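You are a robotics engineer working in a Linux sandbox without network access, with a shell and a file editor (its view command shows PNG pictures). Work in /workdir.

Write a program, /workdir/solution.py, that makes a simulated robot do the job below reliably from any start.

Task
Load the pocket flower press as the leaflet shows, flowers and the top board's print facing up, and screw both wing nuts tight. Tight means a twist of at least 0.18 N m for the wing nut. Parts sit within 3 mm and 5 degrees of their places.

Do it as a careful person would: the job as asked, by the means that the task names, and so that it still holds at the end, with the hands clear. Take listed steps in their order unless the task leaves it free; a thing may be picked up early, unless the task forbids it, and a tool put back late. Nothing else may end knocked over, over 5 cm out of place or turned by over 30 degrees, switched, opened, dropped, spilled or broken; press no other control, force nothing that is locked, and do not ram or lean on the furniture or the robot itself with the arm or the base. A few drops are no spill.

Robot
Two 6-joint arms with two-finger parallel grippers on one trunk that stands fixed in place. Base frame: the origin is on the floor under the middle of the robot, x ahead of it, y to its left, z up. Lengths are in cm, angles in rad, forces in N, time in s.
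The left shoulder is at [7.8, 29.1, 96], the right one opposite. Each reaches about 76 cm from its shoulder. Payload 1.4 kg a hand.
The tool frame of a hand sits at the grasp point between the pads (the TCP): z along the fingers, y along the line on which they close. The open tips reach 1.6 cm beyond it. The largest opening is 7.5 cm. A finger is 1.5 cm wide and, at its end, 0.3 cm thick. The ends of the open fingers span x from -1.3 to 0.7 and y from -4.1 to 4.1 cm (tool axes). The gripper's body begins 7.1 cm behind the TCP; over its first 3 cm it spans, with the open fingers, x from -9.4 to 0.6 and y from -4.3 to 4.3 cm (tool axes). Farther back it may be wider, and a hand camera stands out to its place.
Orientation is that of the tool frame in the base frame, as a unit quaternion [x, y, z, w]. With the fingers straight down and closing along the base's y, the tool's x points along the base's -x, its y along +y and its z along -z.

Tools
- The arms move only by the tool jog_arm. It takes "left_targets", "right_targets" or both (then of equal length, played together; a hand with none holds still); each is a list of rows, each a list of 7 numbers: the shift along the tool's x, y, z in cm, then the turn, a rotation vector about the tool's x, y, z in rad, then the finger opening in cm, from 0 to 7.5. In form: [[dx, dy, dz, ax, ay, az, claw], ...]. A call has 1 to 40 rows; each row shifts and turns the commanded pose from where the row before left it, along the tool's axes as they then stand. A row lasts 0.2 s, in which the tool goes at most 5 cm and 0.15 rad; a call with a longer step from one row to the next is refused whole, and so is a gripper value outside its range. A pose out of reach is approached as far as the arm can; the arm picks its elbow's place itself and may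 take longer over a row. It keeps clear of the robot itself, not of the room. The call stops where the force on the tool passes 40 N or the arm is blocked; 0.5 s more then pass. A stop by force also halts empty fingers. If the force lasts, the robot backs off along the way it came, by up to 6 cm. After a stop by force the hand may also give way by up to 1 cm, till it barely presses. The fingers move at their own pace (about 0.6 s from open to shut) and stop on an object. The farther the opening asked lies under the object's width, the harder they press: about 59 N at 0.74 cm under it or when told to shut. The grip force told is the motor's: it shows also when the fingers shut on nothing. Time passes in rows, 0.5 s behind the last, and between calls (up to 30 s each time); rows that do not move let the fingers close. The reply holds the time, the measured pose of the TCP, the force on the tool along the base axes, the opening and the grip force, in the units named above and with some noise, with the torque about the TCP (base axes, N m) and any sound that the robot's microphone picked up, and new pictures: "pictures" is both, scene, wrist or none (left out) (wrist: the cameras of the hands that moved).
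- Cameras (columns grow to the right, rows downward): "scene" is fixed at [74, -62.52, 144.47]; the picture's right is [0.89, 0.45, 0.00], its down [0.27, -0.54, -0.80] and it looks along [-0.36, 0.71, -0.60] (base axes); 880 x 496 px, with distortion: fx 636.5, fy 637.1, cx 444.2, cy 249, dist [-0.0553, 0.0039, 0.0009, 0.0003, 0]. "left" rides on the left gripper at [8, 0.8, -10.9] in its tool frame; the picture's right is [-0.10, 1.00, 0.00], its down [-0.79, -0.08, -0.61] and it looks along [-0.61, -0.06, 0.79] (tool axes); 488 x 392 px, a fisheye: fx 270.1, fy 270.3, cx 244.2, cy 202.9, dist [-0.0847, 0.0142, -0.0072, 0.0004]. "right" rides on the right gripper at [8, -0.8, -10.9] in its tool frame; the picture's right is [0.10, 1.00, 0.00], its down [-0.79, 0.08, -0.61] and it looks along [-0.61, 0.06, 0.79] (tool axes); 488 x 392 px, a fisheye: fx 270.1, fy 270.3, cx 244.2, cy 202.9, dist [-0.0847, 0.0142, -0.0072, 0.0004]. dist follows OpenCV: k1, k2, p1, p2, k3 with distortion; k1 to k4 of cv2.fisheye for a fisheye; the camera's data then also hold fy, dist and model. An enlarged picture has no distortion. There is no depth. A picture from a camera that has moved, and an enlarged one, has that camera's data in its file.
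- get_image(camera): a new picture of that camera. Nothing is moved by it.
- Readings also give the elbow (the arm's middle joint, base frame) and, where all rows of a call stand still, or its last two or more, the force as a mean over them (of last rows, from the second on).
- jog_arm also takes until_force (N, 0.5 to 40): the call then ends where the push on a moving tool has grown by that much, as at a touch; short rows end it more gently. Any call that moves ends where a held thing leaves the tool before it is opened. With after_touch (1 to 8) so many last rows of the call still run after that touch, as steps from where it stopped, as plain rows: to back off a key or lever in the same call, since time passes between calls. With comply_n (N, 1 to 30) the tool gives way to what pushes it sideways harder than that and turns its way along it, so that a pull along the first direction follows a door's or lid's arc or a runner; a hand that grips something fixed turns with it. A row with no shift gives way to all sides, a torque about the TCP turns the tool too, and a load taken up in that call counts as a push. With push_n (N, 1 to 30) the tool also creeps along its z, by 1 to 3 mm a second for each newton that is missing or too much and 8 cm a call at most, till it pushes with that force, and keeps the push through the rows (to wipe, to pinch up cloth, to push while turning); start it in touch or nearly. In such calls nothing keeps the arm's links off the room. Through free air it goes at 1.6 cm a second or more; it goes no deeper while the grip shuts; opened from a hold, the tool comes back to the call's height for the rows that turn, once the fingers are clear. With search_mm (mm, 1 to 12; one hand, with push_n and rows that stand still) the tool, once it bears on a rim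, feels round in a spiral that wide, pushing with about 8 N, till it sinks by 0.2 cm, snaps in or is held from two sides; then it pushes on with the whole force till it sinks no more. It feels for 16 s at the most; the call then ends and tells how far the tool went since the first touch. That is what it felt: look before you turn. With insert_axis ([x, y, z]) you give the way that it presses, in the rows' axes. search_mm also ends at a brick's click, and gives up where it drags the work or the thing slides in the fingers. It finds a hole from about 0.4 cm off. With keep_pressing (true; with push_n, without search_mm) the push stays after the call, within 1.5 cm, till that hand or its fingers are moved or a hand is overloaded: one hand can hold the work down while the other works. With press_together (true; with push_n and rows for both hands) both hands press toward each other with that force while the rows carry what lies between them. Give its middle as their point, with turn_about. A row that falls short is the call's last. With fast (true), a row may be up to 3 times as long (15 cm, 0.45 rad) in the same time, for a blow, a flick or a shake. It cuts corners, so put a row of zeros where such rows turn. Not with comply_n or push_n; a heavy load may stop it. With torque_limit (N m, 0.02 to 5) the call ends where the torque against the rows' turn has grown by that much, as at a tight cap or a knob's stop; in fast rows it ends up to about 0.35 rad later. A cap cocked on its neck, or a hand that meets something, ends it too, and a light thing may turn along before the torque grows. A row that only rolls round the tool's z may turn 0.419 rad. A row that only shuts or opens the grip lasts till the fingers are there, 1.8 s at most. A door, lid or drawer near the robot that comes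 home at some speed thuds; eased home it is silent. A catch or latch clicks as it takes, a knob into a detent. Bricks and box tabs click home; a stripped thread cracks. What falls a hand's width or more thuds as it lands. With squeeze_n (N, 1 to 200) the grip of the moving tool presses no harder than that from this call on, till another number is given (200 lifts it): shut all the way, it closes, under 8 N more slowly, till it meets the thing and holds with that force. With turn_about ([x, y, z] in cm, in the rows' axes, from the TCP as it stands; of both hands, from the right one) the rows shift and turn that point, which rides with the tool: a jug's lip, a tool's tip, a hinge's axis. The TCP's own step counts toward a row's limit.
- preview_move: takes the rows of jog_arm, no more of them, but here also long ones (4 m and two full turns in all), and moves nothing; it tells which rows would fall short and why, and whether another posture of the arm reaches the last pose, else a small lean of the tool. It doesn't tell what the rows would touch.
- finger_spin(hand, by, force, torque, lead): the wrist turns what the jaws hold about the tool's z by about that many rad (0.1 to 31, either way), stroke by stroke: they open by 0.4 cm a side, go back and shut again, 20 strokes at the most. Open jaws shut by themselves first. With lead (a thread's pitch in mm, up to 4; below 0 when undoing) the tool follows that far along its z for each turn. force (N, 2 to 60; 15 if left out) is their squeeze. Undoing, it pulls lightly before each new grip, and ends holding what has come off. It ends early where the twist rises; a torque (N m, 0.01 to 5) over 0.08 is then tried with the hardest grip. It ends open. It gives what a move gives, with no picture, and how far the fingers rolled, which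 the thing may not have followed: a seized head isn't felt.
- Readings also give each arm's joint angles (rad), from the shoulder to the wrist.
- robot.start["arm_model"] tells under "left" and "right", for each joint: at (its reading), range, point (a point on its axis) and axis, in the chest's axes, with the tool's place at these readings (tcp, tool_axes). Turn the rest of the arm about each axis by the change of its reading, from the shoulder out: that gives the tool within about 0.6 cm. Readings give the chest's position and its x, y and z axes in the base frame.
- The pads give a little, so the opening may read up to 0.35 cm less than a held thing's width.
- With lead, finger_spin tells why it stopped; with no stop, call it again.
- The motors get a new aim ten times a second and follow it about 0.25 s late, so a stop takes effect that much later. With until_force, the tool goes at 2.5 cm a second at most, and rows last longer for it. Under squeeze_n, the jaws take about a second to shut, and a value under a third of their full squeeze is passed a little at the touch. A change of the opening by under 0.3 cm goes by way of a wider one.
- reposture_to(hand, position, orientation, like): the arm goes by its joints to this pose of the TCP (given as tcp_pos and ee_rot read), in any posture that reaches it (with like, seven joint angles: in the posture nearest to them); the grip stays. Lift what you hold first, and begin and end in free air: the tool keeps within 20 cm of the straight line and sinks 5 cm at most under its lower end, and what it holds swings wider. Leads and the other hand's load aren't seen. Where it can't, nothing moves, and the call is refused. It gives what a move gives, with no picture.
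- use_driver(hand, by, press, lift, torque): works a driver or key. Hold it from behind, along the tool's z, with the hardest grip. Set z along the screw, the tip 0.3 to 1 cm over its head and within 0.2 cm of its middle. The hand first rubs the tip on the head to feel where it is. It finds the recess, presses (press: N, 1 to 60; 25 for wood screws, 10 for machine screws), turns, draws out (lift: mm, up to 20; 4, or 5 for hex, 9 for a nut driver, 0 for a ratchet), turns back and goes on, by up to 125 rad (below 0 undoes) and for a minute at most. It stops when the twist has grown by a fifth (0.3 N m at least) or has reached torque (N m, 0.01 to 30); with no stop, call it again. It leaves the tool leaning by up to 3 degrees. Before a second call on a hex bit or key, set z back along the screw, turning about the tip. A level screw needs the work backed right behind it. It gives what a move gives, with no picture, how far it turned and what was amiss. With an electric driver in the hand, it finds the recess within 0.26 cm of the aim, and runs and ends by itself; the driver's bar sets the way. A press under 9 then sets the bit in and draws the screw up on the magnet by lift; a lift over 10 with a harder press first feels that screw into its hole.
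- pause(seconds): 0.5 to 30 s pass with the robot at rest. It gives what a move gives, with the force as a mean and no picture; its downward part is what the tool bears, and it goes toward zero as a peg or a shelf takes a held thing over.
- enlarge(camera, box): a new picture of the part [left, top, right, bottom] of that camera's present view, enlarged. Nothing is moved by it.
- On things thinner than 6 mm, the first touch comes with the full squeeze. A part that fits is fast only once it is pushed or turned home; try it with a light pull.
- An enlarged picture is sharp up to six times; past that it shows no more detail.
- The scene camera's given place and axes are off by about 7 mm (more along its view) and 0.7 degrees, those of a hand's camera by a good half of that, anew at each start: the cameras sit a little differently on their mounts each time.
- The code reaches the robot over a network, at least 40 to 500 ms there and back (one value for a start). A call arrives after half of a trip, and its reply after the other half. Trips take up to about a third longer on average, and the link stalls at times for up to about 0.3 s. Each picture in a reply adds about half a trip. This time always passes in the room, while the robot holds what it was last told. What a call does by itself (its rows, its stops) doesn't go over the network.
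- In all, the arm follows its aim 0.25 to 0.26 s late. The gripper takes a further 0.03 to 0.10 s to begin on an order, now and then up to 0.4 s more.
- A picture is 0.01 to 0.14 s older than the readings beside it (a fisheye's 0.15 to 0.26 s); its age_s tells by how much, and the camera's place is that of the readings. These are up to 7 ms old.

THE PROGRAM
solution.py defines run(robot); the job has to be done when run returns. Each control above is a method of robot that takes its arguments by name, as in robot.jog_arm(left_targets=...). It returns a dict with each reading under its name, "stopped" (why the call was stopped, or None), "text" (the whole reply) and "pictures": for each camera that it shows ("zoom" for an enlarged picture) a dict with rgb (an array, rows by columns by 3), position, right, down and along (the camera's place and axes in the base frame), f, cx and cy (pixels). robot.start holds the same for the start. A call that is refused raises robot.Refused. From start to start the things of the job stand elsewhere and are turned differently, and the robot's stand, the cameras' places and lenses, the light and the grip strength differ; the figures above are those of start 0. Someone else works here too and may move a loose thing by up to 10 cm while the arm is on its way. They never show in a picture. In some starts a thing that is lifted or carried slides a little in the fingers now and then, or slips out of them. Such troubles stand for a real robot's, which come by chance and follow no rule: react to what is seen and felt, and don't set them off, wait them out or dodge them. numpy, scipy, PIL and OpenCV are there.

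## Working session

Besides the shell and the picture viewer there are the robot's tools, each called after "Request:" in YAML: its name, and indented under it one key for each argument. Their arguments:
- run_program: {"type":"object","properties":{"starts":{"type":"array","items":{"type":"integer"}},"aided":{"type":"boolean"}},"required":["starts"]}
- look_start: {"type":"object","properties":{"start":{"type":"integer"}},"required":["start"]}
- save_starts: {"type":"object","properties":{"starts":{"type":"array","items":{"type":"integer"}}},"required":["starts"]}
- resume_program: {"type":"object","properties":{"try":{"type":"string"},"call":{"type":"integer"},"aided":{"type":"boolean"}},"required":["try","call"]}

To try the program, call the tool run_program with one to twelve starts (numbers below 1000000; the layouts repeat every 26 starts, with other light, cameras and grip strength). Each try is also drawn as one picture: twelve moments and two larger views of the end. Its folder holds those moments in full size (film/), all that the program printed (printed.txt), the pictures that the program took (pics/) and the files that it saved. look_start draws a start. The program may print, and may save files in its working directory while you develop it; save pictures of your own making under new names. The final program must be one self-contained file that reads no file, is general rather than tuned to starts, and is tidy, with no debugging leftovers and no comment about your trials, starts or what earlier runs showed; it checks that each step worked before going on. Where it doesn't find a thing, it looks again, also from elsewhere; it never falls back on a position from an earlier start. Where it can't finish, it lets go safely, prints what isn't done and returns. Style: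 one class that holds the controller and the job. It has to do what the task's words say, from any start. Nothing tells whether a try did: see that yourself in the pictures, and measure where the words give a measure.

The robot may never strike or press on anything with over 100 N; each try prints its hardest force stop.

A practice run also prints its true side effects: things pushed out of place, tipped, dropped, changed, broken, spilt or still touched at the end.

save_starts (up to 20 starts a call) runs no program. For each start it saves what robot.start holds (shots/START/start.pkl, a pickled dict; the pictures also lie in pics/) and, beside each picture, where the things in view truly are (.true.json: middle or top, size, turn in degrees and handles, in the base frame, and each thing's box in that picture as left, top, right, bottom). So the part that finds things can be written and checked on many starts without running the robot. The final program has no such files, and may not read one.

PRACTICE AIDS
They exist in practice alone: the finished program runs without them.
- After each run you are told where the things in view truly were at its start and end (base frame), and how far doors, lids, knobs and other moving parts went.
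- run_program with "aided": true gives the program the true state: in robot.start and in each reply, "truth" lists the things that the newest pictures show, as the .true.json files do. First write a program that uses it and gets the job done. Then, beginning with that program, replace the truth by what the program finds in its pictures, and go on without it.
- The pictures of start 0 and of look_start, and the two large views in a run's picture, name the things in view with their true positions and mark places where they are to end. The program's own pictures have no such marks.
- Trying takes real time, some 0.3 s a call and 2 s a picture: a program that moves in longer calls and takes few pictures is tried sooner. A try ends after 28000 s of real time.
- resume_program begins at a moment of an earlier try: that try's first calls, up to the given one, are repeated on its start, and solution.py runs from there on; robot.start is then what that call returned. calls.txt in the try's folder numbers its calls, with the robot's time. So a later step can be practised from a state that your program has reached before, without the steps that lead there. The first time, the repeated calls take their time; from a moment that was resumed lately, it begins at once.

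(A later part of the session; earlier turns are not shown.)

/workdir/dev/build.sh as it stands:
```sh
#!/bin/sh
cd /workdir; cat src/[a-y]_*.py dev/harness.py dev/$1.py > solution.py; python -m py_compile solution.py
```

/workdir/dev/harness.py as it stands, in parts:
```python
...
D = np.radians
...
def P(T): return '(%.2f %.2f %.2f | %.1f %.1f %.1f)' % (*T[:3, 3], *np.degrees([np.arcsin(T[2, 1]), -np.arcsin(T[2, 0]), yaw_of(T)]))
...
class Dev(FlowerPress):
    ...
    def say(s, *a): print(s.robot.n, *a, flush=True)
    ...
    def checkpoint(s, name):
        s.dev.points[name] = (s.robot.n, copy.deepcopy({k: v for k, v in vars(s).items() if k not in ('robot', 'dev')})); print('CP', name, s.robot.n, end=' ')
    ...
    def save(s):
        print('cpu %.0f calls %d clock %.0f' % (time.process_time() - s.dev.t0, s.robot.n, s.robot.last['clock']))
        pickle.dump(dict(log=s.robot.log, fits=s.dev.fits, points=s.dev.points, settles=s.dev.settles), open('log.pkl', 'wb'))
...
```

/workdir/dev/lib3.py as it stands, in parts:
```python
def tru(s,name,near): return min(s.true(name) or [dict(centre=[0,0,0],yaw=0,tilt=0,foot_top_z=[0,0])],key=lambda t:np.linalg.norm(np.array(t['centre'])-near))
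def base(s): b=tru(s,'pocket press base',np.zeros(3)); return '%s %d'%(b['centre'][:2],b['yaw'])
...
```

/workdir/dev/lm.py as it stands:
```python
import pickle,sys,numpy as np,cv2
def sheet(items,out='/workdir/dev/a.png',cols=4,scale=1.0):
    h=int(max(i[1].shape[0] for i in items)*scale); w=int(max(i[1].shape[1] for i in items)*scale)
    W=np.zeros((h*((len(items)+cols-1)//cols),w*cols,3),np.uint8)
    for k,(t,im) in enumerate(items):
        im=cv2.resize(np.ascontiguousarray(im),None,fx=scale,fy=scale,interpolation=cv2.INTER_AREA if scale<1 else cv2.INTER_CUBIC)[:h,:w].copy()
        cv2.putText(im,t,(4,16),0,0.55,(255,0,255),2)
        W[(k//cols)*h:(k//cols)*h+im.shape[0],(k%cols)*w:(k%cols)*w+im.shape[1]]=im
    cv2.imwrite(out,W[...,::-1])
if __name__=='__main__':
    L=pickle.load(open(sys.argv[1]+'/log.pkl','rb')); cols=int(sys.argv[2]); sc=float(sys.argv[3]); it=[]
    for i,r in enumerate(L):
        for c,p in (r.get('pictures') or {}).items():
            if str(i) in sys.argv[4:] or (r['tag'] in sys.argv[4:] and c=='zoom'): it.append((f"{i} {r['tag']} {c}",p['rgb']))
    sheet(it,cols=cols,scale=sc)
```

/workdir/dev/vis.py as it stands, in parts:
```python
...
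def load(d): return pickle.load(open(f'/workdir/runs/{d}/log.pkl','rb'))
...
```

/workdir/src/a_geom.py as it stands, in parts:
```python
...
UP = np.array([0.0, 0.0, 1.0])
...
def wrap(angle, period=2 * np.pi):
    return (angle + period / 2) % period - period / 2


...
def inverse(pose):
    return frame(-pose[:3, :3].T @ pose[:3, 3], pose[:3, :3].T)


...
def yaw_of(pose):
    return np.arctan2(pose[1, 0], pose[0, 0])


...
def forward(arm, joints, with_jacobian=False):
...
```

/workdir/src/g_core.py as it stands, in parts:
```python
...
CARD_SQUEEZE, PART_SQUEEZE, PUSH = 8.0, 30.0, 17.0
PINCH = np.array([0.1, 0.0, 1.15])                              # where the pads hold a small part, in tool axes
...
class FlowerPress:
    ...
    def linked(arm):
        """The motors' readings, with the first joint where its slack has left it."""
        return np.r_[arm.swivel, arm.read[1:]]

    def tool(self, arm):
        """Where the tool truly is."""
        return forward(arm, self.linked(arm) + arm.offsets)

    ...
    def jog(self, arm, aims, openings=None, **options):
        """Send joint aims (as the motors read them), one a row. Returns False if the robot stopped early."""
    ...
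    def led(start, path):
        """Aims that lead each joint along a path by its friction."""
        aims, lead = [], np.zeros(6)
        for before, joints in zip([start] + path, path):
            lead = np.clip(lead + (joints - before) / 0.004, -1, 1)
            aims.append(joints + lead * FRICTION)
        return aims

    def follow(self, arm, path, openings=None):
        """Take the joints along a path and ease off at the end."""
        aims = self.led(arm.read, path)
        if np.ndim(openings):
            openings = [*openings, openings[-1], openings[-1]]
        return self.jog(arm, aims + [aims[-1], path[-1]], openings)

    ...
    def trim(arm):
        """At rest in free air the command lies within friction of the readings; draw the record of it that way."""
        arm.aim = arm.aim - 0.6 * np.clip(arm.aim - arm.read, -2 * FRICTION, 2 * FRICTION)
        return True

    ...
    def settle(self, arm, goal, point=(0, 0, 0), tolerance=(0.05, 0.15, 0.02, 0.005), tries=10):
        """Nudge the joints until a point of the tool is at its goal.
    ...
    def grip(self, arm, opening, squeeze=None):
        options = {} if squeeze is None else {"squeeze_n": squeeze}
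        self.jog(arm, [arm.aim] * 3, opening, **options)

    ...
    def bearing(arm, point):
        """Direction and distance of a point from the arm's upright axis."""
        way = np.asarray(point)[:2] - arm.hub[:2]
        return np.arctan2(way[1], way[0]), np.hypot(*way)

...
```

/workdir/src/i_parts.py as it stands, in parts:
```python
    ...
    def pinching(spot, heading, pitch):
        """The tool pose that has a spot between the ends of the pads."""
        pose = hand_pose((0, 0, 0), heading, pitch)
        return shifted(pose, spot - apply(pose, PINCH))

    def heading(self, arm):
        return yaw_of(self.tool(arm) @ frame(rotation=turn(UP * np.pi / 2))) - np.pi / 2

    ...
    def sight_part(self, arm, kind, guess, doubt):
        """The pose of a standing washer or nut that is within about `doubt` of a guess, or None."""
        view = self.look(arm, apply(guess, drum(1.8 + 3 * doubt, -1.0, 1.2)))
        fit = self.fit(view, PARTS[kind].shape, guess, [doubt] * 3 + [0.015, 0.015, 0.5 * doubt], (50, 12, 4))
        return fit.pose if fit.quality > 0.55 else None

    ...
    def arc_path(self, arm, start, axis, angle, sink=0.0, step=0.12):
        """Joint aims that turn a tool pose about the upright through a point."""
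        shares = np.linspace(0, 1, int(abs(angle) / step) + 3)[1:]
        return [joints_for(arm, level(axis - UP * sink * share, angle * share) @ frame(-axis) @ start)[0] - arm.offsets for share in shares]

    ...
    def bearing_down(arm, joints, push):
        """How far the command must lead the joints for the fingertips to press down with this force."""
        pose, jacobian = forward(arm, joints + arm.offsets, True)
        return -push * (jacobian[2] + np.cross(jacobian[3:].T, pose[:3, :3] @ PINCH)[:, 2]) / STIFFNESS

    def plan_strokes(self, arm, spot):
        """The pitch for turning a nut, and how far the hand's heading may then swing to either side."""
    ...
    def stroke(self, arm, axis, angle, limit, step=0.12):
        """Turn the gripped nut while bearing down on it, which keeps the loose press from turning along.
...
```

```bash
cd /workdir; cat src/h_cards.py; cat dev/e6.py; cat dev/fits.py dev/vis.py dev/kin.py dev/t38.py
```

```text
    # ---- keeping track of the press --------------------------------------------------------------------------

    def facing(self, arm, pose):
        """The same plate pose with its x pointing away from the arm."""
        away = np.cos(yaw_of(pose) - self.bearing(arm, pose[:3, 3])[0]) >= 0
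        return pose if away else pose @ level((0, 0, 0), np.pi)

    def press_box(self, margin):
        return apply(self.press, box((-8 - margin, 8 + margin), (-2.6 - margin, 2.6 + margin), (-1, BOLT_HEIGHT)))

    def note_press(self, pose):
        yaw = yaw_of(self.press)
        self.press = level(np.r_[pose[:2, 3], TABLE + BASE_TOP], yaw + wrap(yaw_of(pose) - yaw, np.pi))

    def check_press(self, view):
        """Fit the press at its known place in a picture that shows all of it."""
        fit = self.sight_press(view, self.press, [0.4, 0.4, 0.1, 0.003, 0.003, 0.04], False)
        if fit is None or fit.shown < 0.7:
            return False
        self.note_press(fit.pose)
        return True

    def locate_press(self, arm):
        """Look at the press from above, and for it if it isn't where it stood. Returns the picture that shows it."""
        for swing, distance in ((0, 24), (-0.4, 30), (0.4, 30), (0, 34), (-0.7, 26), (0.7, 26)):
            sight = (-0.2, 0.55 * np.sign(arm.hub[1]), 1) if arm.held else (-0.33, 0, 1)
            pose = self.viewpoint(arm, self.press[:3, 3], swing, 0.1, 0, distance, sight)
            if pose is None:
                continue
            self.travel(arm, pose)
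            for _ in range(2):
                view = self.look(arm, self.press_box(1.5))
                if self.check_press(view):
                    return view
                wide = self.look(arm)
                plates = find_plates(wide, self.press[:3, 3] + UP * self.stack, 26, LENGTH, WIDTH, count=8)
                fits = [self.sight_press(wide, shifted(plate.pose, -UP * self.stack), [0.5, 0.4, 0.15, 0.005, 0.005, 0.04], False)
                        for plate in plates if plate.score > 0.2]
                fits = [fit for fit in fits if fit and fit.shown > 0.8 and marks_seen(fit) > 0.6]
                if not fits:
                    break
                self.note_press(max(fits, key=lambda fit: fit.quality + marks_seen(fit)).pose)
        raise Unfinished("the press was lost from sight")

    # ---- cards and top board ---------------------------------------------------------------------------------

    def search(self, kind):
        """Look over the table until a plate of this kind shows."""
        bearings = (0.25, -0.1, -0.5, -0.85, 0.55) if kind in ("daisy", "board") else (-0.55, -0.8, -0.3, 0.1, -1.05)
        for pitch in (0.3, 0.55, 0.05):
            for bearing in bearings:
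                view = self.lookout(self.left, bearing, pitch)
                plates = self.plates_in(view, self.polar(self.left, bearing, 40 + 25 * pitch, 0), 38, rough=pitch != 0.3)
                self.remember(plate for plate in plates
                              if plate.kind == kind or np.linalg.norm((plate.pose - self.press)[:2, 3]) > 3)
                if any(plate.kind == kind for plate in self.seen):
                    return
        raise Unfinished(f"the {kind} was not found")

    @staticmethod
    def holding(spot, pitch, depth, heading=0.0, roll=0.0):
        """The tool pose that has a spot between the pads and the shorter fingertip `depth` below it."""
        pose = hand_pose((0, 0, 0), heading, pitch, roll)
        along = 1.6 - (depth - 0.62 * np.sin(pitch)) / np.cos(pitch)
        return shifted(pose, spot - apply(pose, (0, 0, along)))

    def plan_card_grip(self, arm, card, thickness):
        """The plainest way to take a card: the pose to come down in, the pose to close in and the card's pose then.

        Far cards are taken near their end with a leaning hand. One that lies far across the arm's line is turned on
        its rest as the fingers close, which keeps the wrist over the way that the arm came by.
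        """
        bearing, distance = self.bearing(arm, card[:3, 3])
        across = wrap(bearing - yaw_of(card))
        side, room, best = np.sign(across), card[2, 3] - thickness / 2 - TABLE, None
        depth, press = min(0.6 + thickness / 8, room), self.facing(arm, self.press)
        for pitch, roll, slant, back in itertools.product(np.radians(range(9, 56, 3)), (0, 0.1, 0.19), (0, 0.26, 0.47), (2.5, 4, 5.5, 6.3, 7)):
            stray = max(0.0, abs(across) - slant - 0.35) * (distance > 55)
            cost = np.degrees(pitch + 2 * max(0.0, pitch - 0.65) + 1.5 * roll + 0.9 * slant + 4 * stray) + 2.0 * back
            if (roll and room < 1.5) or back > 7.3 - 2 * slant or (best and cost > best.cost):
                continue
            spot, dip = np.array([-back, 0, -thickness / 2]), depth + 0.45 * WIDTH * np.sin(roll)
            turned = card @ level((0, 0, 0), side * slant)
            first = card @ self.holding(spot, pitch, dip, side * slant, side * roll)
            last = turned @ self.holding(spot, pitch, dip, 0, side * roll)
            at_pick = min(self.margin(arm, first), self.margin(arm, shifted(first, UP * 2)) + 0.04)
            at_press = min(self.margin(arm, shifted(press @ inverse(turned) @ last, UP * height)) for height in (0, 5))
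            cost += 60 * max(0.0, 0.3 - at_pick) + 100 * max(0.0, 0.15 - at_pick) + 30 * max(0.0, 0.7 - at_press)
            if min(at_pick, at_press) > 0.05 and (best is None or cost < best.cost):
                best = Record(cost=cost, first=first, last=last, card=turned, slant=slant, pitch=pitch, roll=roll, back=back)
        return best

    def sight_card(self, arm, kind, guess):
        """The pose of a card that lies near `guess`, or None."""
        view = self.look(arm, apply(guess, box((-10, 10), (-4.5, 4.5), (0, -1))))
        fit = self.fit(view, plate_shape(kind), guess, [0.7, 0.5, 0.5, 0.025, 0.025, 0.04], (36, 16, 6, 4))
        if fit.quality > 0.45 and marks_seen(fit) > 0.6 and face_kind(view, fit.pose) == FACES[kind]:
            return fit.pose
        plates = [plate for plate in self.plates_in(self.look(arm), guess[:3, 3], 22) if plate.kind == kind]
        return min(plates, key=lambda plate: np.linalg.norm((plate.pose - guess)[:2, 3])).pose if plates else None

    def let_go(self, arm, opening=OPEN):
        """Open the fingers and lift the hand clear."""
        self.grip(arm, opening)
        arm.held, here = None, self.tool(arm)
        self.move(arm, self.within_reach(arm, shifted(here, UP * 2)), self.within_reach(arm, shifted(here, UP * max(CARRY + 1 - here[2, 3], 2.5))))

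    def put_back(self, arm):
        """Return what the hand may still hold to where it was taken."""
        if arm.width > 0.2:
            self.travel(arm, shifted(arm.held.origin, UP * 0.3))

    def take_card(self, arm, kind):
        """Grip a card across its width and lift it. Returns whether the fingers closed on it."""
        if not any(plate.kind == kind for plate in self.seen):
            self.search(kind)
        plate = max((plate for plate in self.seen if plate.kind == kind), key=lambda plate: plate.merit)
        self.seen = [other for other in self.seen if other is not plate]
        card, steady, thickness = plate.pose, False, THICKNESS[kind]
        for _ in range(5):
            card = self.facing(arm, card if card[2, 2] < 0.998 else level(card[:3, 3], yaw_of(card)))
            grip = self.plan_card_grip(arm, card, thickness)
            if grip is None:
                raise Unfinished(f"the {kind} lies out of reach")
            if steady:
                break
            self.travel(arm, self.within_reach(arm, shifted(grip.first, UP * 6)), OPEN)
            guess, card = card, self.sight_card(arm, kind, card)
            if card is None:
                return False
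            steady = np.linalg.norm((card - guess)[:2, 3]) < 2.0
        self.grip_used = grip
        self.move(arm, shifted(grip.first, UP * 2))
        self.settle(arm, shifted(grip.first, UP * 2), tolerance=(0.2, 0.5, 0.02, 0.015), tries=3)
        self.move(arm, grip.first, pace=0.5)
        self.settle(arm, grip.first, tolerance=(0.25, 0.15, 0.02, 0.02), tries=5)
        if grip.slant:
            path = self.line_to(arm, arm.read, grip.last, 0.3)
            self.follow(arm, path, np.linspace(OPEN, WIDTH + 1.0, len(path)))
            self.settle(arm, grip.last, tolerance=(0.25, 0.15, 0.02, 0.02), tries=3)
        self.grip(arm, 0.0, CARD_SQUEEZE)
        if not WIDTH - 0.4 < arm.width < WIDTH + 0.08:
            self.let_go(arm)
            self.seen.append(Record(kind=kind, pose=grip.card, merit=9.0))
            return False
        arm.held = Record(kind=kind, pose=inverse(self.tool(arm)) @ grip.card, origin=grip.last,
                          bodies=[box((-8.1, 8.1), (-2.7, 2.7), (0.05, -thickness - 0.05))])
        self.move(arm, shifted(grip.last, UP * 1.5), self.within_reach(arm, shifted(grip.last, UP * 6)), pace=0.7)
        return True

    def see_card(self, arm, also=()):
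        """Measure how the card lies in the fingers. Returns the picture with the card masked, or None if it's gone."""
        held = arm.held
        view = self.look(arm, np.vstack([apply(self.tool(arm) @ held.pose, held.bodies[0] * 1.12), *also]), mask_load=False)
        for spread, reaches in (([0.3, 0.2, 0.3, 0.03, 0.05, 0.02], (20, 6, 4)), ([0.8, 0.3, 0.8, 0.06, 0.2, 0.08], (80, 40, 12, 4))):
            fit = self.fit(view, plate_shape(held.kind), view.tool @ held.pose, spread, reaches)
            if arm.width > WIDTH - 0.6 and fit.quality > 0.5 and fit.quality + marks_seen(fit) > 0.95:
                held.pose = inverse(view.tool) @ fit.pose
                self.mask_load(arm, view)
                return view
        return None

    def lower_card(self, arm, goal, press):
        """Bring the card down over the bolts; `goal` is the tool's pose as they just meet. Returns whether it went on."""
        middle = arm.held.pose[:3, 3]
        self.move(arm, shifted(goal, UP * 0.45), pace=0.5)
        self.settle(arm, shifted(goal, UP * 0.35), middle, (0.06, 0.15, 0.015, 0.005), tries=7)
        self.feel_down(arm, middle, apply(self.tool(arm), middle)[2] - apply(goal, middle)[2] + 1.1, 0.13, 0.008)
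        if self.see_card(arm) is None:
            return False
        holes = apply(inverse(press) @ self.tool(arm) @ arm.held.pose, box((-HOLE_X, HOLE_X), (0,), (-THICKNESS[arm.held.kind],)))
        self.holes = holes - [[-HOLE_X, 0, BOLT_HEIGHT], [HOLE_X, 0, BOLT_HEIGHT]]
        return holes[:, 2].max() < BOLT_HEIGHT - 0.35

    def thread_card(self, arm):
        """Pass the held card over both bolts and lower it onto the stack. Returns False if that could not be done."""
        thickness = THICKNESS[arm.held.kind]

        def tool_for(height, ahead=0.0):
            return press @ frame((ahead, 0, height + thickness)) @ inverse(arm.held.pose)

        for _ in range(6):
            press = self.press = self.facing(arm, self.press)
            eye = apply(inverse(arm.held.pose), arm.mount[:3, 3])
            hidden_from = -8 + (-8 - eye[0]) * (BOLT_HEIGHT + 1.3 - self.stack) / (eye[2] + thickness)
            self.travel(arm, self.within_reach(arm, tool_for(BOLT_HEIGHT + 1.3, np.clip(-3.5 - hidden_from, 0, 4.5))))
            view = self.see_card(arm, [self.press_box(0.8)])
            if view is None:
                return False
            fit = self.fit(view, self.press_outline, press, [0.2, 0.2, 0.15, 0.008, 0.008, 0.005], (16, 6, 4))
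            self.near_fit = (press, fit)
            if fit.quality < 0.5 or np.abs(step_between(press, fit.pose)[[0, 1, 5]] / [0.4, 0.4, 0.017]).max() > 1:
                self.move(arm, self.within_reach(arm, tool_for(BOLT_HEIGHT + 4.0)))
                self.locate_press(arm)
                continue
            press = fit.pose
            if self.lower_card(arm, tool_for(BOLT_HEIGHT), press):
                tips = apply(inverse(arm.held.pose), box((-0.6, 0.65), (-WIDTH / 2, WIDTH / 2), (1.6,)))
                self.move(arm, tool_for(min(self.stack + max(0.1 - thickness - tips[:, 2].min(), 0.2), BOLT_HEIGHT - 0.4)), pace=0.3)
                return True
            self.move(arm, shifted(self.tool(arm), UP * 2.5), pace=0.5)
        return False

    def layer_is_on(self, arm, kind):
        """Whether a card of this kind now lies flat on the stack; if so, it is the stack's new top."""
        below, self.top = self.top, frame(UP * (self.stack + THICKNESS[kind]))
        near = np.linalg.norm((self.tool(arm) - self.press)[:2, 3]) < 9
        view = near and self.look(arm, self.press_box(1.5))
        if not (near and self.check_press(view)):
            view = self.locate_press(arm)
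        base = self.fit(view, lambda eye: press_shape(eye, self.top, lid=False), self.press, [0.1, 0.1, 0.1, 0.006, 0.006, 0.006], (6, 4))
        card = self.fit(view, lambda eye: card_shape(eye, THICKNESS[kind], ()), base.pose @ self.top, [0.2, 0.2, 0.3, 0.02, 0.03, 0.02], (12, 4))
        lie = inverse(base.pose) @ card.pose
        self.top_fit = (base.pose @ self.top, card, face_kind(view, card.pose))
        flat = np.abs(apply(lie, box((-8, 8), (0,), (0,)))[:, 2] - self.stack).max() < 0.35
        if not (flat and card.quality > 0.5 and face_kind(view, card.pose) == FACES[kind]):
            self.top = below
            return False
        card = self.fit(view, lambda eye: card_shape(eye, THICKNESS[kind], ()), base.pose @ self.top, [0.08, 0.08, 0.01, 0.001, 0.001, 0.008], (6, 4))
        lie = inverse(base.pose) @ card.pose
        self.note_press(base.pose)
        self.top = level(np.r_[lie[:2, 3], self.stack], yaw_of(lie))
        return True

    def lay(self, kind):
        arm = self.left
        for _ in range(7):
            if not self.take_card(arm, kind):
                continue
            if self.see_card(arm) is None or not self.thread_card(arm):
                self.put_back(arm)
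            self.let_go(arm)
            if self.layer_is_on(arm, kind):
                return
        raise Unfinished(f"the {kind} could not be laid")
def run(robot):
    s=Dev(robot)
    try:
        s.survey()
        for i,k in enumerate(LAYERS):
            s.checkpoint('card%d'%i); s.lay(k)
        s.checkpoint('stacked')
    except Unfinished as e: s.say('UNFINISHED',e)
    finally: s.save()
# usage: fits.py RUN cols scale selector...   (selector: call number, a-b range, or name substring)
from vis import *
def overlay(f,k=1):
    v=f.view; im=cv2.resize(v.rgb,None,fx=k,fy=k,interpolation=cv2.INTER_CUBIC).copy()
    if v.hidden is not None:
        c,_=cv2.findContours(cv2.resize(v.hidden.astype(np.uint8),None,fx=k,fy=k,interpolation=cv2.INTER_NEAREST),cv2.RETR_LIST,cv2.CHAIN_APPROX_SIMPLE); cv2.drawContours(im,c,-1,(0,90,255),1)
    if f.fit.quality:
        for (u,w),n in zip((project(v,apply(f.fit.pose,f.fit.outline[:,:3]))+.5)*k-.5,f.fit.near):
            cv2.circle(im,(int(u*8),int(w*8)),7,(0,255,0) if n>.4 else (255,0,255),-1,cv2.LINE_AA,3)
    return im
if __name__=='__main__':
    L=load(sys.argv[1]); it=[]
    def sel(f):
        for a in sys.argv[4:]:
            if a.isdigit(): ok=f.n==int(a)
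            elif a[0].isdigit(): lo,hi=map(int,a.split('-')); ok=lo<=f.n<=hi
            else: ok=a in f.who
            if ok: return True
    last={}
    for f in L['fits']:
        if sel(f):
            key=(f.view.rgb.sum(),f.who.split('/')[1])
            if key not in last or f.fit.quality>=last[key].fit.quality-.02: last[key]=f
    k=float(sys.argv[3])
    sheet([('%d %s q%.2f m%.2f'%(f.n,f.who.split('/')[1][:14],f.fit.quality,marks_seen(f.fit)),overlay(f,k)) for f in last.values()],cols=int(sys.argv[2]))
import glob,pickle,sys
for f in sorted(glob.glob('/workdir/src/[a-f]_*.py')): exec(compile(open(f).read(),f,'exec'))
from lm import sheet
np.set_printoptions(precision=2,suppress=True,linewidth=200)
def draw(view,shape,pose,img=None,col=(255,0,255),k=1):
    img=cv2.resize(view.rgb,None,fx=k,fy=k,interpolation=cv2.INTER_CUBIC) if img is None else img
    o=shape(apply(inverse(pose),view.pose[:3,3]))
    for u,v in (project(view,apply(pose,o[:,:3]))+0.5)*k-0.5:
        if abs(u)<5000 and abs(v)<5000: cv2.circle(img,(int(round(u*8)),int(round(v*8))),6,col,-1,cv2.LINE_AA,3)
    return img
def load(d): return pickle.load(open(f'/workdir/runs/{d}/log.pkl','rb'))
def tcp(r,h): s=r['state']; return frame(s[h+'_tcp_pos'],Rotation.from_quat(s[h+'_ee_rot']).as_matrix())
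def ortho(view,pose,x0,x1,y0,y1,res=0.01,plane='xy',off=0,grid=0.5):
    a,b=np.meshgrid(np.arange(x0,x1,res),np.arange(y1,y0,-res))
    P={'xy':np.dstack([a,b,a*0+off]),'xz':np.dstack([a,a*0+off,b]),'yz':np.dstack([a*0+off,a,b])}[plane]
    im=sample(view.rgb,project(view,apply(pose,P))).copy()
    im=(255*(im/max(np.percentile(im,99),1)).clip(0,1)**0.8).astype(np.uint8)
    for g in np.arange(np.ceil(x0/grid)*grid,x1,grid):
        u=int(round((g-x0)/res)); im[::4,min(u,im.shape[1]-1)]=(0,255,255); cv2.putText(im,'%g'%round(g,2),(u+1,im.shape[0]-3),0,0.35,(255,255,255),1)
    for g in np.arange(np.ceil(y0/grid)*grid,y1,grid):
        v=int(round((y1-g)/res)); im[min(v,im.shape[0]-1),::4]=(0,255,255); cv2.putText(im,'%g'%round(g,2),(1,v-2),0,0.35,(255,255,255),1)
    return im
def png(path):
    import json
    p=json.load(open(path+'.json')); p['rgb']=cv2.imread(path+'.png')[...,::-1].copy(); return make_view(p)
import numpy as np, pickle, json
from scipy.spatial.transform import Rotation as Rot
def rodr(a,t):
    x,y,z=a; K=np.array([[0,-z,y],[z,0,-x],[-y,x,0]])
    return np.eye(3)+np.sin(t)*K+(1-np.cos(t))*K@K
class Kin:
    def __init__(s,start,side):
        m=start['arm_model'][side]; k=[0,1,3,4,5,6]
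        s.c=np.array(start['chest position'])
        s.at=np.array(m['at'])[k]; s.rng=np.array(m['range'])[k]; s.pt=np.array(m['point'])[k]+s.c
        s.ax=np.array(m['axis'])[k]; s.ax/=np.linalg.norm(s.ax,axis=1)[:,None]
        s.tcp=np.array(m['tcp'])+s.c; s.R=Rot.from_matrix(np.array(m['tool_axes']).T).as_matrix()
    def fk(s,q,jac=False):
        R=np.eye(3); t=np.zeros(3); P=[];A=[]
        for i in range(6):
            P.append(R@s.pt[i]+t); A.append(R@s.ax[i])
            r=rodr(s.ax[i],q[i]-s.at[i]); t=t+R@(s.pt[i]-r@s.pt[i]); R=R@r
        p=R@s.tcp+t; R=R@s.R
        if jac:
            A=np.array(A);P=np.array(P)
            return p,R,np.vstack([np.cross(A,p-P).T,A.T]),P
        return p,R
    def ik(s,p,R,q=None,margin=0.0):
        q=(s.at if q is None else q).copy()
        for i in range(80):
            pp,RR,J,_=s.fk(q,True)
            e=np.r_[p-pp,30*Rot.from_matrix(R@RR.T).as_rotvec()]
            if np.linalg.norm(e)<0.01: break
            J=J.copy();J[3:]*=30
            dq=np.linalg.solve(J.T@J+1.0*np.eye(6),J.T@e)
            dq*=min(1,0.4/np.abs(dq).max())
            q=np.clip(q+dq,s.rng[:,0]+margin,s.rng[:,1]-margin)
        return q,np.linalg.norm(e)
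def tool(yaw,pitch=0,roll=0):
    # yaw: heading of tool -x ; pitch>0 fingers point along heading
    R0=np.diag([-1.,1,-1])
    return Rot.from_euler('z',yaw).as_matrix()@Rot.from_euler('x',roll).as_matrix()@Rot.from_euler('y',-pitch).as_matrix()@R0
def things(i):
    th={}
    for c in ['scene','left','right']:
        for t in json.load(open(f'/workdir/shots/{i}/pics/000_{c}.true.json'))['things']:
            th[(t['name'],tuple(t['centre']))]=t
    return list(th.values())
def start(i): return pickle.load(open(f'/workdir/shots/{i}/start.pkl','rb'))
from vis import *
L=load(sys.argv[1]); lo,hi=map(int,sys.argv[2:4]); arm=list(L['points'].values())[-1][1]['right']
for r in L['log']:
    if lo<=r['n']<=hi and 'clock' in r:
        q=np.array(r['right_joint angles'])[JOINTS]; T=forward(arm,q+arm.offsets); k=r['call'][1]; rows=k.get('right_targets',[])
        print(r['n'],r['call'][0][:3],len(rows),'t%.1f'%r['clock'],apply(T,(.1,0,1.15)),'h%.1f p%.1f r%.1f'%(np.degrees(np.arctan2(T[1,1],T[0,1]))-90,np.degrees(np.arcsin(-T[2,0])),np.degrees(np.arcsin(T[2,1]))),'w',r['right_width'],r['right_finger_force'],r['right_ft_force'],r['right_torque'])
```

```bash
cd /workdir; python - <<'E'
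import sys; sys.path.insert(0,'dev')
from vis import *
L=load('022_start2')
print({k:v[0] for k,v in L['points'].items()})
E
cat > dev/e12.py <<'E'
def run(robot):
    s=Dev(robot,'022_start2','a18')
    try:
        arm=s.right; nut=s.nut
        pitch,sw=s.plan_strokes(arm,nut[:3,3]); b=s.bearing(arm,nut[:3,3])[0]
        for rep in range(3):
            h=b+sw+wrap(yaw_of(nut)-b-sw+np.pi/4-.15,np.pi/2)-np.pi/4+.15; h0=s.heading(arm); h0=b+wrap(h0-b)
            s.follow(arm,s.arc_path(arm,s.pinching(nut[:3,3]+UP*.1,h0,pitch),nut[:3,3],h-h0)); s.trim(arm)
            g=nut; nut=s.sight_part(arm,'nut',nut,.25)
            t=tru(s,'wing nut',g[:3,3]); s.say('nut',P(nut),t,base(s))
            if rep==2: break
            h=h+wrap(yaw_of(nut)-h,np.pi/2); s.settle(arm,s.pinching(nut[:3,3],h,pitch),PINCH,(.2,.2,.025,.06),3)
            s.grip(arm,0,200); rel=inverse(s.tool(arm))@nut
            rest=arm.read; a=max(wrap(b-sw-s.heading(arm)),-np.pi/2); h0=s.heading(arm)
            path=[j+rest-s.linked(arm) for j in s.arc_path(arm,s.tool(arm),nut[:3,3],a,step=.1)]
            s.jog(arm,[rest+s.bearing_down(arm,rest,PUSH*share) for share in (0.5,1,1)]); s.say('w',arm.width,arm.twist)
            for aim,j in zip(s.led(rest,path),path):
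                s.jog(arm,[aim+s.bearing_down(arm,j,PUSH)]*3); r=s.robot.last
                s.say('cmd %.1f is %.1f'%(np.degrees(yaw_of(forward(arm,j))-yaw_of(forward(arm,rest))),np.degrees(wrap(s.heading(arm)-h0))),r['right_ft_force'],r['right_torque'],arm.width)
                if abs(arm.twist)>.42: break
            s.jog(arm,[arm.read+s.bearing_down(arm,arm.read,PUSH*share) for share in (1,1,0.5,0.1,0.1)])
            nut=s.tool(arm)@rel; s.grip(arm,5.5)
    except Unfinished as e: s.say('UNFINISHED',e)
    finally: s.save()
E
cat dev/lib3.py dev/e12.py > dev/tmp.py; dev/build.sh tmp
```

```text
{'w2': 269, 'on': 290, 'a0': 294, 'a1': 301, 'a2': 308, 'a3': 316, 'a4': 324, 'a5': 334, 'a6': 342, 'a7': 350, 'a8': 359, 'a9': 369, 'a10': 377, 'a11': 387, 'a12': 394, 'a13': 403, 'a14': 413, 'a15': 422, 'a16': 432, 'a17': 440, 'a18': 448, 'a19': 456}
```

Request:
resume_program:
  try: "022_start2"
  call: 448
  aided: true

```text
start 2: the program ran to its end; ended at 896 s after 49 calls; force stops 0; side effects: none; picture: runs/023_start2/film.png
truly, at the start (base frame, cm): pocket press base middle [43.1, 6.4, 78.9], turned -46.0 degrees; fern blotter middle [60.9, -2.6, 77.8], turned -42.0 degrees; vent card middle [49.5, 12.4, 77.8], turned -48.0 degrees; daisy blotter middle [35.5, 31.0, 77.8], turned -34.0 degrees; vent card middle [32.2, 2.6, 77.8], turned -46.0 degrees; top board middle [43.9, 37.9, 78.1], turned -49.0 degrees; thick washer middle [51.3, -12.6, 78.0], turned -58.0 degrees; thick washer middle [54.3, -17.3, 78.0], turned -58.0 degrees; wing nut middle [55.1, -10.2, 77.7], turned -58.0 degrees; wing nut middle [58.1, -15.0, 77.7], turned -58.0 degrees; paper cup middle [30.9, 49.4, 80.5], turned 135.0 degrees; drying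 rest middle [35.5, 31.0, 76.8], turned -34.0 degrees; petal card middle [44.2, 51.2, 76.1], turned 133.0 degrees; drying rest middle [43.9, 37.9, 76.8], turned -49.0 degrees; waxed sheet middle [26.9, 24.0, 76.0], turned 135.0 degrees; ruled pad middle [3.3, 56.9, 76.2], turned 138.0 degrees
truly, at the end (base frame, cm): pocket press base middle [51.5, 5.4, 78.9], turned -133.0 degrees; fern blotter middle [51.6, 5.4, 78.4], turned -133.0 degrees; vent card middle [51.6, 5.4, 78.8], turned -133.0 degrees; daisy blotter middle [51.5, 5.5, 79.2], turned -133.0 degrees; vent card middle [51.6, 5.4, 79.6], turned -133.0 degrees; top board middle [51.5, 5.5, 80.3], turned -133.0 degrees; thick washer middle [47.0, 0.6, 81.0], turned -124.0 degrees; thick washer middle [56.0, 10.2, 81.0], turned -109.0 degrees; wing nut middle [47.0, 0.6, 82.1], turned -86.0 degrees; wing nut middle [57.9, -14.9, 77.7], turned -57.0 degrees; drying rest middle [60.9, -2.6, 76.8], turned -42.0 degrees; drying rest middle [32.2, 2.6, 76.8], turned -46.0 degrees; peg board middle [54.6, -13.8, 77.0], turned -57.0 degrees; drying rest middle [56.3, 13.9, 76.8], turned -37.0 degrees; paper cup middle [30.9, 49.4, 80.5], turned 135.0 degrees; drying rest middle [35.5, 31.0, 76.8], turned -34.0 degrees
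 15.8] [0.02, 0.1, 0.1] 1.22
457 cmd -21.3 is -20.9 [2.7, 1.6, 15.1] [0.12, -0.11, 0.17] 1.22
458 cmd -26.6 is -26.1 [3.3, 2.0, 15.8] [-0.01, 0.08, 0.07] 1.22
459 cmd -31.9 is -31.2 [2.0, 2.0, 15.6] [-0.03, 0.01, 0.07] 1.22
460 cmd -37.2 is -36.7 [1.4, 0.8, 15.1] [-0.02, 0.0, 0.1] 1.22
461 cmd -42.5 is -41.9 [2.2, 1.8, 16.3] [0.03, -0.08, 0.09] 1.22
462 cmd -47.8 is -47.4 [-0.5, -0.3, 15.0] [-0.09, -0.07, 0.09] 1.22
463 cmd -53.2 is -52.6 [-0.6, -0.2, 14.8] [-0.08, -0.08, 0.06] 1.22
464 cmd -58.5 is -57.8 [-0.7, -0.7, 14.2] [-0.05, -0.1, 0.1] 1.22
465 cmd -63.8 is -62.9 [-0.4, 0.3, 15.2] [-0.11, -0.1, 0.13] 1.22
466 cmd -69.1 is -68.1 [-2.8, -2.5, 15.6] [-0.05, -0.13, 0.11] 1.22
467 cmd -74.4 is -73.4 [-3.0, -2.3, 16.0] [-0.05, -0.2, 0.08] 1.22
468 cmd -79.8 is -79.0 [1.0, -0.3, 18.7] [-0.01, -0.05, 0.12] 1.22
469 cmd -85.1 is -83.8 [-2.1, -1.2, 15.9] [-0.18, -0.06, 0.14] 1.22
470 cmd 269.6 is -89.2 [-0.7, -1.4, 16.1] [-0.13, -0.06, 0.13] 1.22
474 nut (46.40 1.14 81.72 | -0.4 0.9 0.8) {'name': 'wing nut', 'centre': [46.6, 1.0, 82.1], 'size': [3.4, 1.4, 1.9], 'yaw': 1.0, 'tilt': 0, 'foot_top_z': [81.2, 83.0]} [42.5, 6.2] -52
476 w 3.23 0.0
477 cmd -5.3 is -3.5 [4.7, 2.6, 16.4] [0.05, 0.28, 0.33] 3.23
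478 cmd -10.6 is -9.0 [-0.3, 0.1, 14.8] [0.12, -0.24, 0.25] 3.23
479 cmd -15.9 is -13.7 [3.0, 1.3, 15.2] [0.03, -0.02, 0.37] 3.23
480 cmd -21.2 is -19.1 [3.3, 1.8, 16.0] [0.05, -0.17, 0.38] 3.23
481 cmd -26.6 is -24.6 [-0.5, -1.4, 14.4] [-0.01, -0.18, 0.33] 3.23
482 cmd -31.9 is -29.8 [2.9, 1.4, 15.2] [0.03, -0.03, 0.38] 3.23
483 cmd -37.2 is -35.4 [2.5, 0.2, 15.7] [-0.1, -0.17, 0.31] 3.23
484 cmd -42.5 is -40.5 [2.9, 1.5, 15.4] [-0.01, -0.03, 0.35] 3.23
485 cmd -47.8 is -45.7 [1.7, 1.6, 16.1] [-0.08, -0.05, 0.34] 3.23
486 cmd -53.1 is -51.1 [-1.9, -3.0, 14.5] [-0.02, -0.11, 0.39] 3.23
487 cmd -58.5 is -56.4 [0.7, 0.3, 14.5] [-0.18, -0.06, 0.33] 3.23
488 cmd -63.8 is -61.7 [-2.7, -2.2, 14.6] [-0.1, -0.12, 0.33] 3.23
489 cmd -69.1 is -67.2 [-2.8, -2.8, 13.9] [-0.12, -0.13, 0.27] 3.23
490 cmd -74.4 is -72.3 [-2.5, -1.9, 17.2] [-0.17, -0.12, 0.32] 3.23
491 cmd -79.7 is -77.5 [-1.4, -1.0, 16.4] [-0.3, -0.04, 0.24] 3.23
492 cmd -85.0 is -83.0 [-2.5, -2.5, 17.6] [-0.27, -0.05, 0.28] 3.23
493 cmd 269.6 is -88.1 [-2.1, -3.2, 15.8] [-0.27, -0.01, 0.26] 3.23
497 nut (46.81 0.77 81.67 | -1.4 -0.1 -86.7) {'name': 'wing nut', 'centre': [47.0, 0.6, 82.1], 'size': [3.4, 1.4, 1.9], 'yaw': -86.0, 'tilt': 0, 'foot_top_z': [81.2, 83.0]} [51.5, 5.4] -133
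cpu 1 calls 497 clock 895
```

```bash
cd /workdir; cat > dev/e12.py <<'E'
def run(robot):
    s=Dev(robot,'022_start2','a19')
    try:
        arm=s.right; nut=s.nut
        pitch,sw=s.plan_strokes(arm,nut[:3,3]); b=s.bearing(arm,nut[:3,3])[0]
        for rep,(push,a) in enumerate([(25,-.6),(25,-.2),(32,-.3),(0,0)]):
            h=b+sw+wrap(yaw_of(nut)-b-sw+np.pi/4-.15,np.pi/2)-np.pi/4+.15; h0=s.heading(arm); h0=b+wrap(h0-b)
            if rep: h=h0+wrap(yaw_of(nut)-h0,np.pi/2)
            s.follow(arm,s.arc_path(arm,s.pinching(nut[:3,3]+UP*.1,h0,pitch),nut[:3,3],h-h0)); s.trim(arm)
            g=nut; nut=s.sight_part(arm,'nut',nut,.25)
            t=tru(s,'wing nut',g[:3,3]); s.say('nut',P(nut),t['yaw'],t['foot_top_z'],base(s))
            if not push: break
            h=h+wrap(yaw_of(nut)-h,np.pi/2); s.settle(arm,s.pinching(nut[:3,3],h,pitch),PINCH,(.2,.2,.025,.06),3)
            s.grip(arm,0,200); rel=inverse(s.tool(arm))@nut
            rest=arm.read; h0=s.heading(arm)
            path=[j+rest-s.linked(arm) for j in s.arc_path(arm,s.tool(arm),nut[:3,3],a,step=.05)]
            s.jog(arm,[rest+s.bearing_down(arm,rest,push*share) for share in (0.5,1,1)]); s.say('w',arm.width,arm.twist); out=[]
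            for aim,j in zip(s.led(rest,path),path):
                ok=s.jog(arm,[aim+s.bearing_down(arm,j,push)]*4); r=s.robot.last
                c=np.degrees(wrap(yaw_of(forward(arm,j))-yaw_of(forward(arm,rest))))
                out.append('%.0f:%.1f/%.2f'%(c,np.degrees(wrap(s.heading(arm)-h0))-c,arm.twist))
                if not ok: break
            print(*out,r['right_ft_force'])
            s.jog(arm,[arm.read+s.bearing_down(arm,arm.read,push*share) for share in (1,1,0.5,0.1,0.1)])
            nut=s.tool(arm)@rel; s.grip(arm,5.5)
    except Unfinished as e: s.say('UNFINISHED',e)
    finally: s.save()
E
cat dev/lib3.py dev/e12.py > dev/tmp.py; dev/build.sh tmp
```

```text
(no output)
```

Request:
resume_program:
  try: "022_start2"
  call: 456
  aided: true

```text
start 2: the program crashed; ended at 917 s after 51 calls; force stops 0; side effects: none; picture: runs/024_start2/film.png
truly, at the start (base frame, cm): pocket press base middle [43.1, 6.4, 78.9], turned -46.0 degrees; fern blotter middle [60.9, -2.6, 77.8], turned -42.0 degrees; vent card middle [49.5, 12.4, 77.8], turned -48.0 degrees; daisy blotter middle [35.5, 31.0, 77.8], turned -34.0 degrees; vent card middle [32.2, 2.6, 77.8], turned -46.0 degrees; top board middle [43.9, 37.9, 78.1], turned -49.0 degrees; thick washer middle [51.3, -12.6, 78.0], turned -58.0 degrees; thick washer middle [54.3, -17.3, 78.0], turned -58.0 degrees; wing nut middle [55.1, -10.2, 77.7], turned -58.0 degrees; wing nut middle [58.1, -15.0, 77.7], turned -58.0 degrees; paper cup middle [30.9, 49.4, 80.5], turned 135.0 degrees; drying rest middle [35.5, 31.0, 76.8], turned -34.0 degrees; petal card middle [44.2, 51.2, 76.1], turned 133.0 degrees; drying rest middle [43.9, 37.9, 76.8], turned -49.0 degrees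; waxed sheet middle [26.9, 24.0, 76.0], turned 135.0 degrees; ruled pad middle [3.3, 56.9, 76.2], turned 138.0 degrees
truly, at the end (base frame, cm): pocket press base middle [48.0, 9.9, 79.8], turned -60.0 degrees; fern blotter middle [48.0, 10.0, 79.4], turned -60.0 degrees; vent card middle [48.1, 10.0, 79.8], turned -60.0 degrees; daisy blotter middle [47.9, 9.9, 80.1], turned -60.0 degrees; vent card middle [48.0, 9.9, 80.5], turned -60.0 degrees; top board middle [47.9, 9.8, 81.2], turned -60.0 degrees; thick washer middle [51.2, 4.1, 81.4], turned -52.0 degrees; thick washer middle [44.7, 15.3, 82.5], turned -34.0 degrees; wing nut middle [51.2, 3.9, 82.5], turned -16.0 degrees; wing nut middle [57.9, -14.9, 77.7], turned -57.0 degrees; paper cup middle [30.9, 49.4, 80.5], turned 135.0 degrees; drying rest middle [35.5, 31.0, 76.8], turned -34.0 degrees; drying rest middle [43.9, 37.9, 76.8], turned -49.0 degrees; waxed sheet middle [26.9, 24.0, 76.0], turned 135.0 degrees; petal card middle [44.2, 51.2, 76.1], turned 133.0 degrees; drying rest middle [50.3, 12.9, 76.8], turned -58.0 degrees
458 nut (46.93 1.17 81.73 | -0.5 0.7 24.2) 25.0 [81.2, 83.0] [42.5, 6.2] -50
461 w 1.22 -0.02
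-3:0.7/0.11 -5:1.0/0.12 -8:1.1/0.13 -11:1.0/0.20 -13:1.0/0.12 -16:0.9/0.11 -19:1.2/0.11 -21:1.2/0.13 -24:1.1/0.12 -27:0.9/0.11 -29:1.0/0.10 -32:0.9/0.13 -35:1.4/0.13 [-2.3, -3.8, 24.3]
478 nut (46.84 1.13 81.81 | -0.6 0.5 -4.9) -5.0 [81.2, 83.0] [42.4, 6.2] -50
481 w 1.22 0.02
-2:1.5/0.22 -4:2.0/0.27 -6:1.9/0.28 -8:2.0/0.25 -10:1.7/0.23 -11:1.7/0.19 [-1.4, -1.8, 23.8]
491 nut (46.88 1.05 81.82 | -0.8 0.6 -8.2) -7.0 [81.2, 83.0] [42.5, 6.3] -51
496 w 1.22 -0.05
-2:0.4/0.07 -5:0.9/0.10 -7:1.1/0.16 -10:0.7/0.09 -12:1.1/0.11 -15:1.4/0.17 -17:1.2/0.14 [-5.7, -5.9, 1.0]
cpu 1 calls 507 clock 917
Traceback (most recent call last):
  File "solution.py", line 1494, in run
    t=tru(s,'wing nut',g[:3,3]); s.say('nut',P(nut),t['yaw'],t['foot_top_z'],base(s))
                                             ~^^^^^
  File "solution.py", line 1422, in P
    def P(T): return '(%.2f %.2f %.2f | %.1f %.1f %.1f)' % (*T[:3, 3], *np.degrees([np.arcsin(T[2, 1]), -np.arcsin(T[2, 0]), yaw_of(T)]))
                                                             ~^^^^^^^
TypeError: 'NoneType' object is not subscriptable
```

```bash
cd /workdir; cat > dev/e12.py <<'E'
def regrip(s,arm,nut,h,pitch):
    b=s.bearing(arm,nut[:3,3])[0]; h0=b+wrap(s.heading(arm)-b)
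    s.follow(arm,s.arc_path(arm,s.pinching(nut[:3,3]+UP*.1,h0,pitch),nut[:3,3],h-h0)); s.trim(arm)
    nut=s.sight_part(arm,'nut',nut,.25); t=tru(s,'wing nut',nut[:3,3]); s.say('nut',P(nut),t['yaw'],base(s))
    h=h+wrap(yaw_of(nut)-h,np.pi/2); s.settle(arm,s.pinching(nut[:3,3],h,pitch),PINCH,(.2,.2,.025,.06),3)
    s.grip(arm,0,200); return nut
def run(robot):
    s=Dev(robot,'022_start2','a19')
    try:
        arm=s.right; nut=s.nut
        pitch,sw=s.plan_strokes(arm,nut[:3,3]); b=s.bearing(arm,nut[:3,3])[0]
        nut=regrip(s,arm,nut,D(25),pitch); rel=inverse(s.tool(arm))@nut
        s.stroke(arm,nut[:3,3],D(-16),1.0); nut=s.tool(arm)@rel; s.grip(arm,5.5)
        nut=regrip(s,arm,nut,yaw_of(nut)+np.pi/2,pitch); rel=inverse(s.tool(arm))@nut; s.nut=nut; s.checkpoint('tips')
        rest=arm.read; h0=s.heading(arm); T0=s.tool(arm); off=rest-s.linked(arm); push=17
        s.jog(arm,[rest+s.bearing_down(arm,rest,push*share) for share in (0.5,1,1)]); s.say('w',arm.width,arm.twist,np.degrees(h0))
        prev=rest
        for seq in (range(-2,-25,-2),range(-22,-3,2),range(-6,-29,-2)):
            out=[]
            for c in seq:
                j=s.arc_path(arm,T0,nut[:3,3],D(c))[-1]+off
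                aim=s.led(prev,[j])[0]; prev=j
                s.jog(arm,[aim+s.bearing_down(arm,j,push)]*4,pictures='wrist')
                out.append('%d:%.1f/%.2f n%d b%d'%(c,np.degrees(wrap(s.heading(arm)-h0))-c,arm.twist,tru(s,'wing nut',nut[:3,3])['yaw'],tru(s,'pocket press base',nut[:3,3])['yaw']))
            print(*out,sep=' | ')
    except Unfinished as e: s.say('UNFINISHED',e)
    finally: s.save()
E
cat dev/lib3.py dev/e12.py > dev/tmp.py; dev/build.sh tmp
```

```text
(no output)
```

Request:
resume_program:
  try: "022_start2"
  call: 456
  aided: true

```text
start 2: the program ran to its end; ended at 920 s after 50 calls; force stops 0; side effects: pp top is still touched; pp nut0 is still touched; picture: runs/025_start2/film.png
truly, at the start (base frame, cm): pocket press base middle [43.1, 6.4, 78.9], turned -46.0 degrees; fern blotter middle [60.9, -2.6, 77.8], turned -42.0 degrees; vent card middle [49.5, 12.4, 77.8], turned -48.0 degrees; daisy blotter middle [35.5, 31.0, 77.8], turned -34.0 degrees; vent card middle [32.2, 2.6, 77.8], turned -46.0 degrees; top board middle [43.9, 37.9, 78.1], turned -49.0 degrees; thick washer middle [51.3, -12.6, 78.0], turned -58.0 degrees; thick washer middle [54.3, -17.3, 78.0], turned -58.0 degrees; wing nut middle [55.1, -10.2, 77.7], turned -58.0 degrees; wing nut middle [58.1, -15.0, 77.7], turned -58.0 degrees; paper cup middle [30.9, 49.4, 80.5], turned 135.0 degrees; drying rest middle [35.5, 31.0, 76.8], turned -34.0 degrees; petal card middle [44.2, 51.2, 76.1], turned 133.0 degrees; drying rest middle [43.9, 37.9, 76.8], turned -49.0 degrees; waxed sheet middle [26.9, 24.0, 76.0], turned 135.0 degrees; ruled pad middle [3.3, 56.9, 76.2], turned 138.0 degrees
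truly, at the end (base frame, cm): pocket press base middle [42.5, 6.1, 78.9], turned -51.0 degrees; fern blotter middle [42.4, 6.1, 78.4], turned -51.0 degrees; vent card middle [42.5, 6.1, 78.8], turned -51.0 degrees; daisy blotter middle [42.4, 6.1, 79.2], turned -51.0 degrees; vent card middle [42.5, 6.1, 79.6], turned -51.0 degrees; top board middle [42.4, 6.1, 80.3], turned -51.0 degrees; thick washer middle [46.5, 1.0, 81.0], turned -57.0 degrees; thick washer middle [38.3, 11.2, 81.0], turned -27.0 degrees; wing nut middle [46.6, 0.9, 82.1], turned -3.0 degrees; wing nut middle [57.9, -14.9, 77.7], turned -57.0 degrees; drying rest middle [49.5, 12.4, 76.8], turned -48.0 degrees; drying rest middle [32.2, 2.6, 76.8], turned -46.0 degrees; drying rest middle [60.9, -2.6, 76.8], turned -42.0 degrees; peg board middle [54.6, -13.8, 77.0], turned -57.0 degrees; paper cup middle [30.9, 49.4, 80.5], turned 135.0 degrees; drying rest middle [35.5, 31.0, 76.8], turned -34.0 degrees
458 nut (46.97 1.17 81.68 | 0.5 0.6 24.8) 25.0 [42.5, 6.2] -50
467 nut (46.48 1.17 81.71 | 0.2 0.7 24.9) 25.0 [42.5, 6.2] -50
CP tips 471 472 w 3.23 0.03 -244.7081715762473
-2:0.3/0.08 n23 b-51 | -4:0.2/0.07 n21 b-51 | -6:0.7/0.05 n20 b-51 | -8:0.6/0.07 n18 b-51 | -10:0.6/0.11 n16 b-51 | -12:0.2/0.09 n13 b-51 | -14:0.5/0.09 n12 b-51 | -16:0.7/0.07 n10 b-51 | -18:0.6/0.07 n8 b-51 | -20:0.3/0.12 n5 b-51 | -22:0.6/0.08 n4 b-51 | -24:0.7/0.10 n2 b-51
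-22:0.5/-0.10 n3 b-51 | -20:0.1/-0.09 n5 b-51 | -18:-0.2/-0.06 n7 b-51 | -16:0.1/-0.06 n9 b-51 | -14:0.2/-0.08 n11 b-51 | -12:-0.1/-0.06 n12 b-51 | -10:0.2/-0.07 n15 b-51 | -8:0.3/-0.03 n17 b-51 | -6:0.1/-0.04 n19 b-51 | -4:0.1/-0.09 n21 b-51
-6:0.5/0.07 n19 b-51 | -8:0.3/0.06 n17 b-51 | -10:0.7/0.07 n15 b-51 | -12:0.6/0.07 n13 b-51 | -14:0.4/0.10 n11 b-51 | -16:1.0/0.08 n10 b-51 | -18:0.7/0.06 n8 b-51 | -20:0.1/0.09 n5 b-51 | -22:0.5/0.06 n3 b-51 | -24:0.2/0.10 n1 b-51 | -26:0.6/0.10 n0 b-51 | -28:0.3/0.11 n-3 b-51
cpu 1 calls 506 clock 920
```

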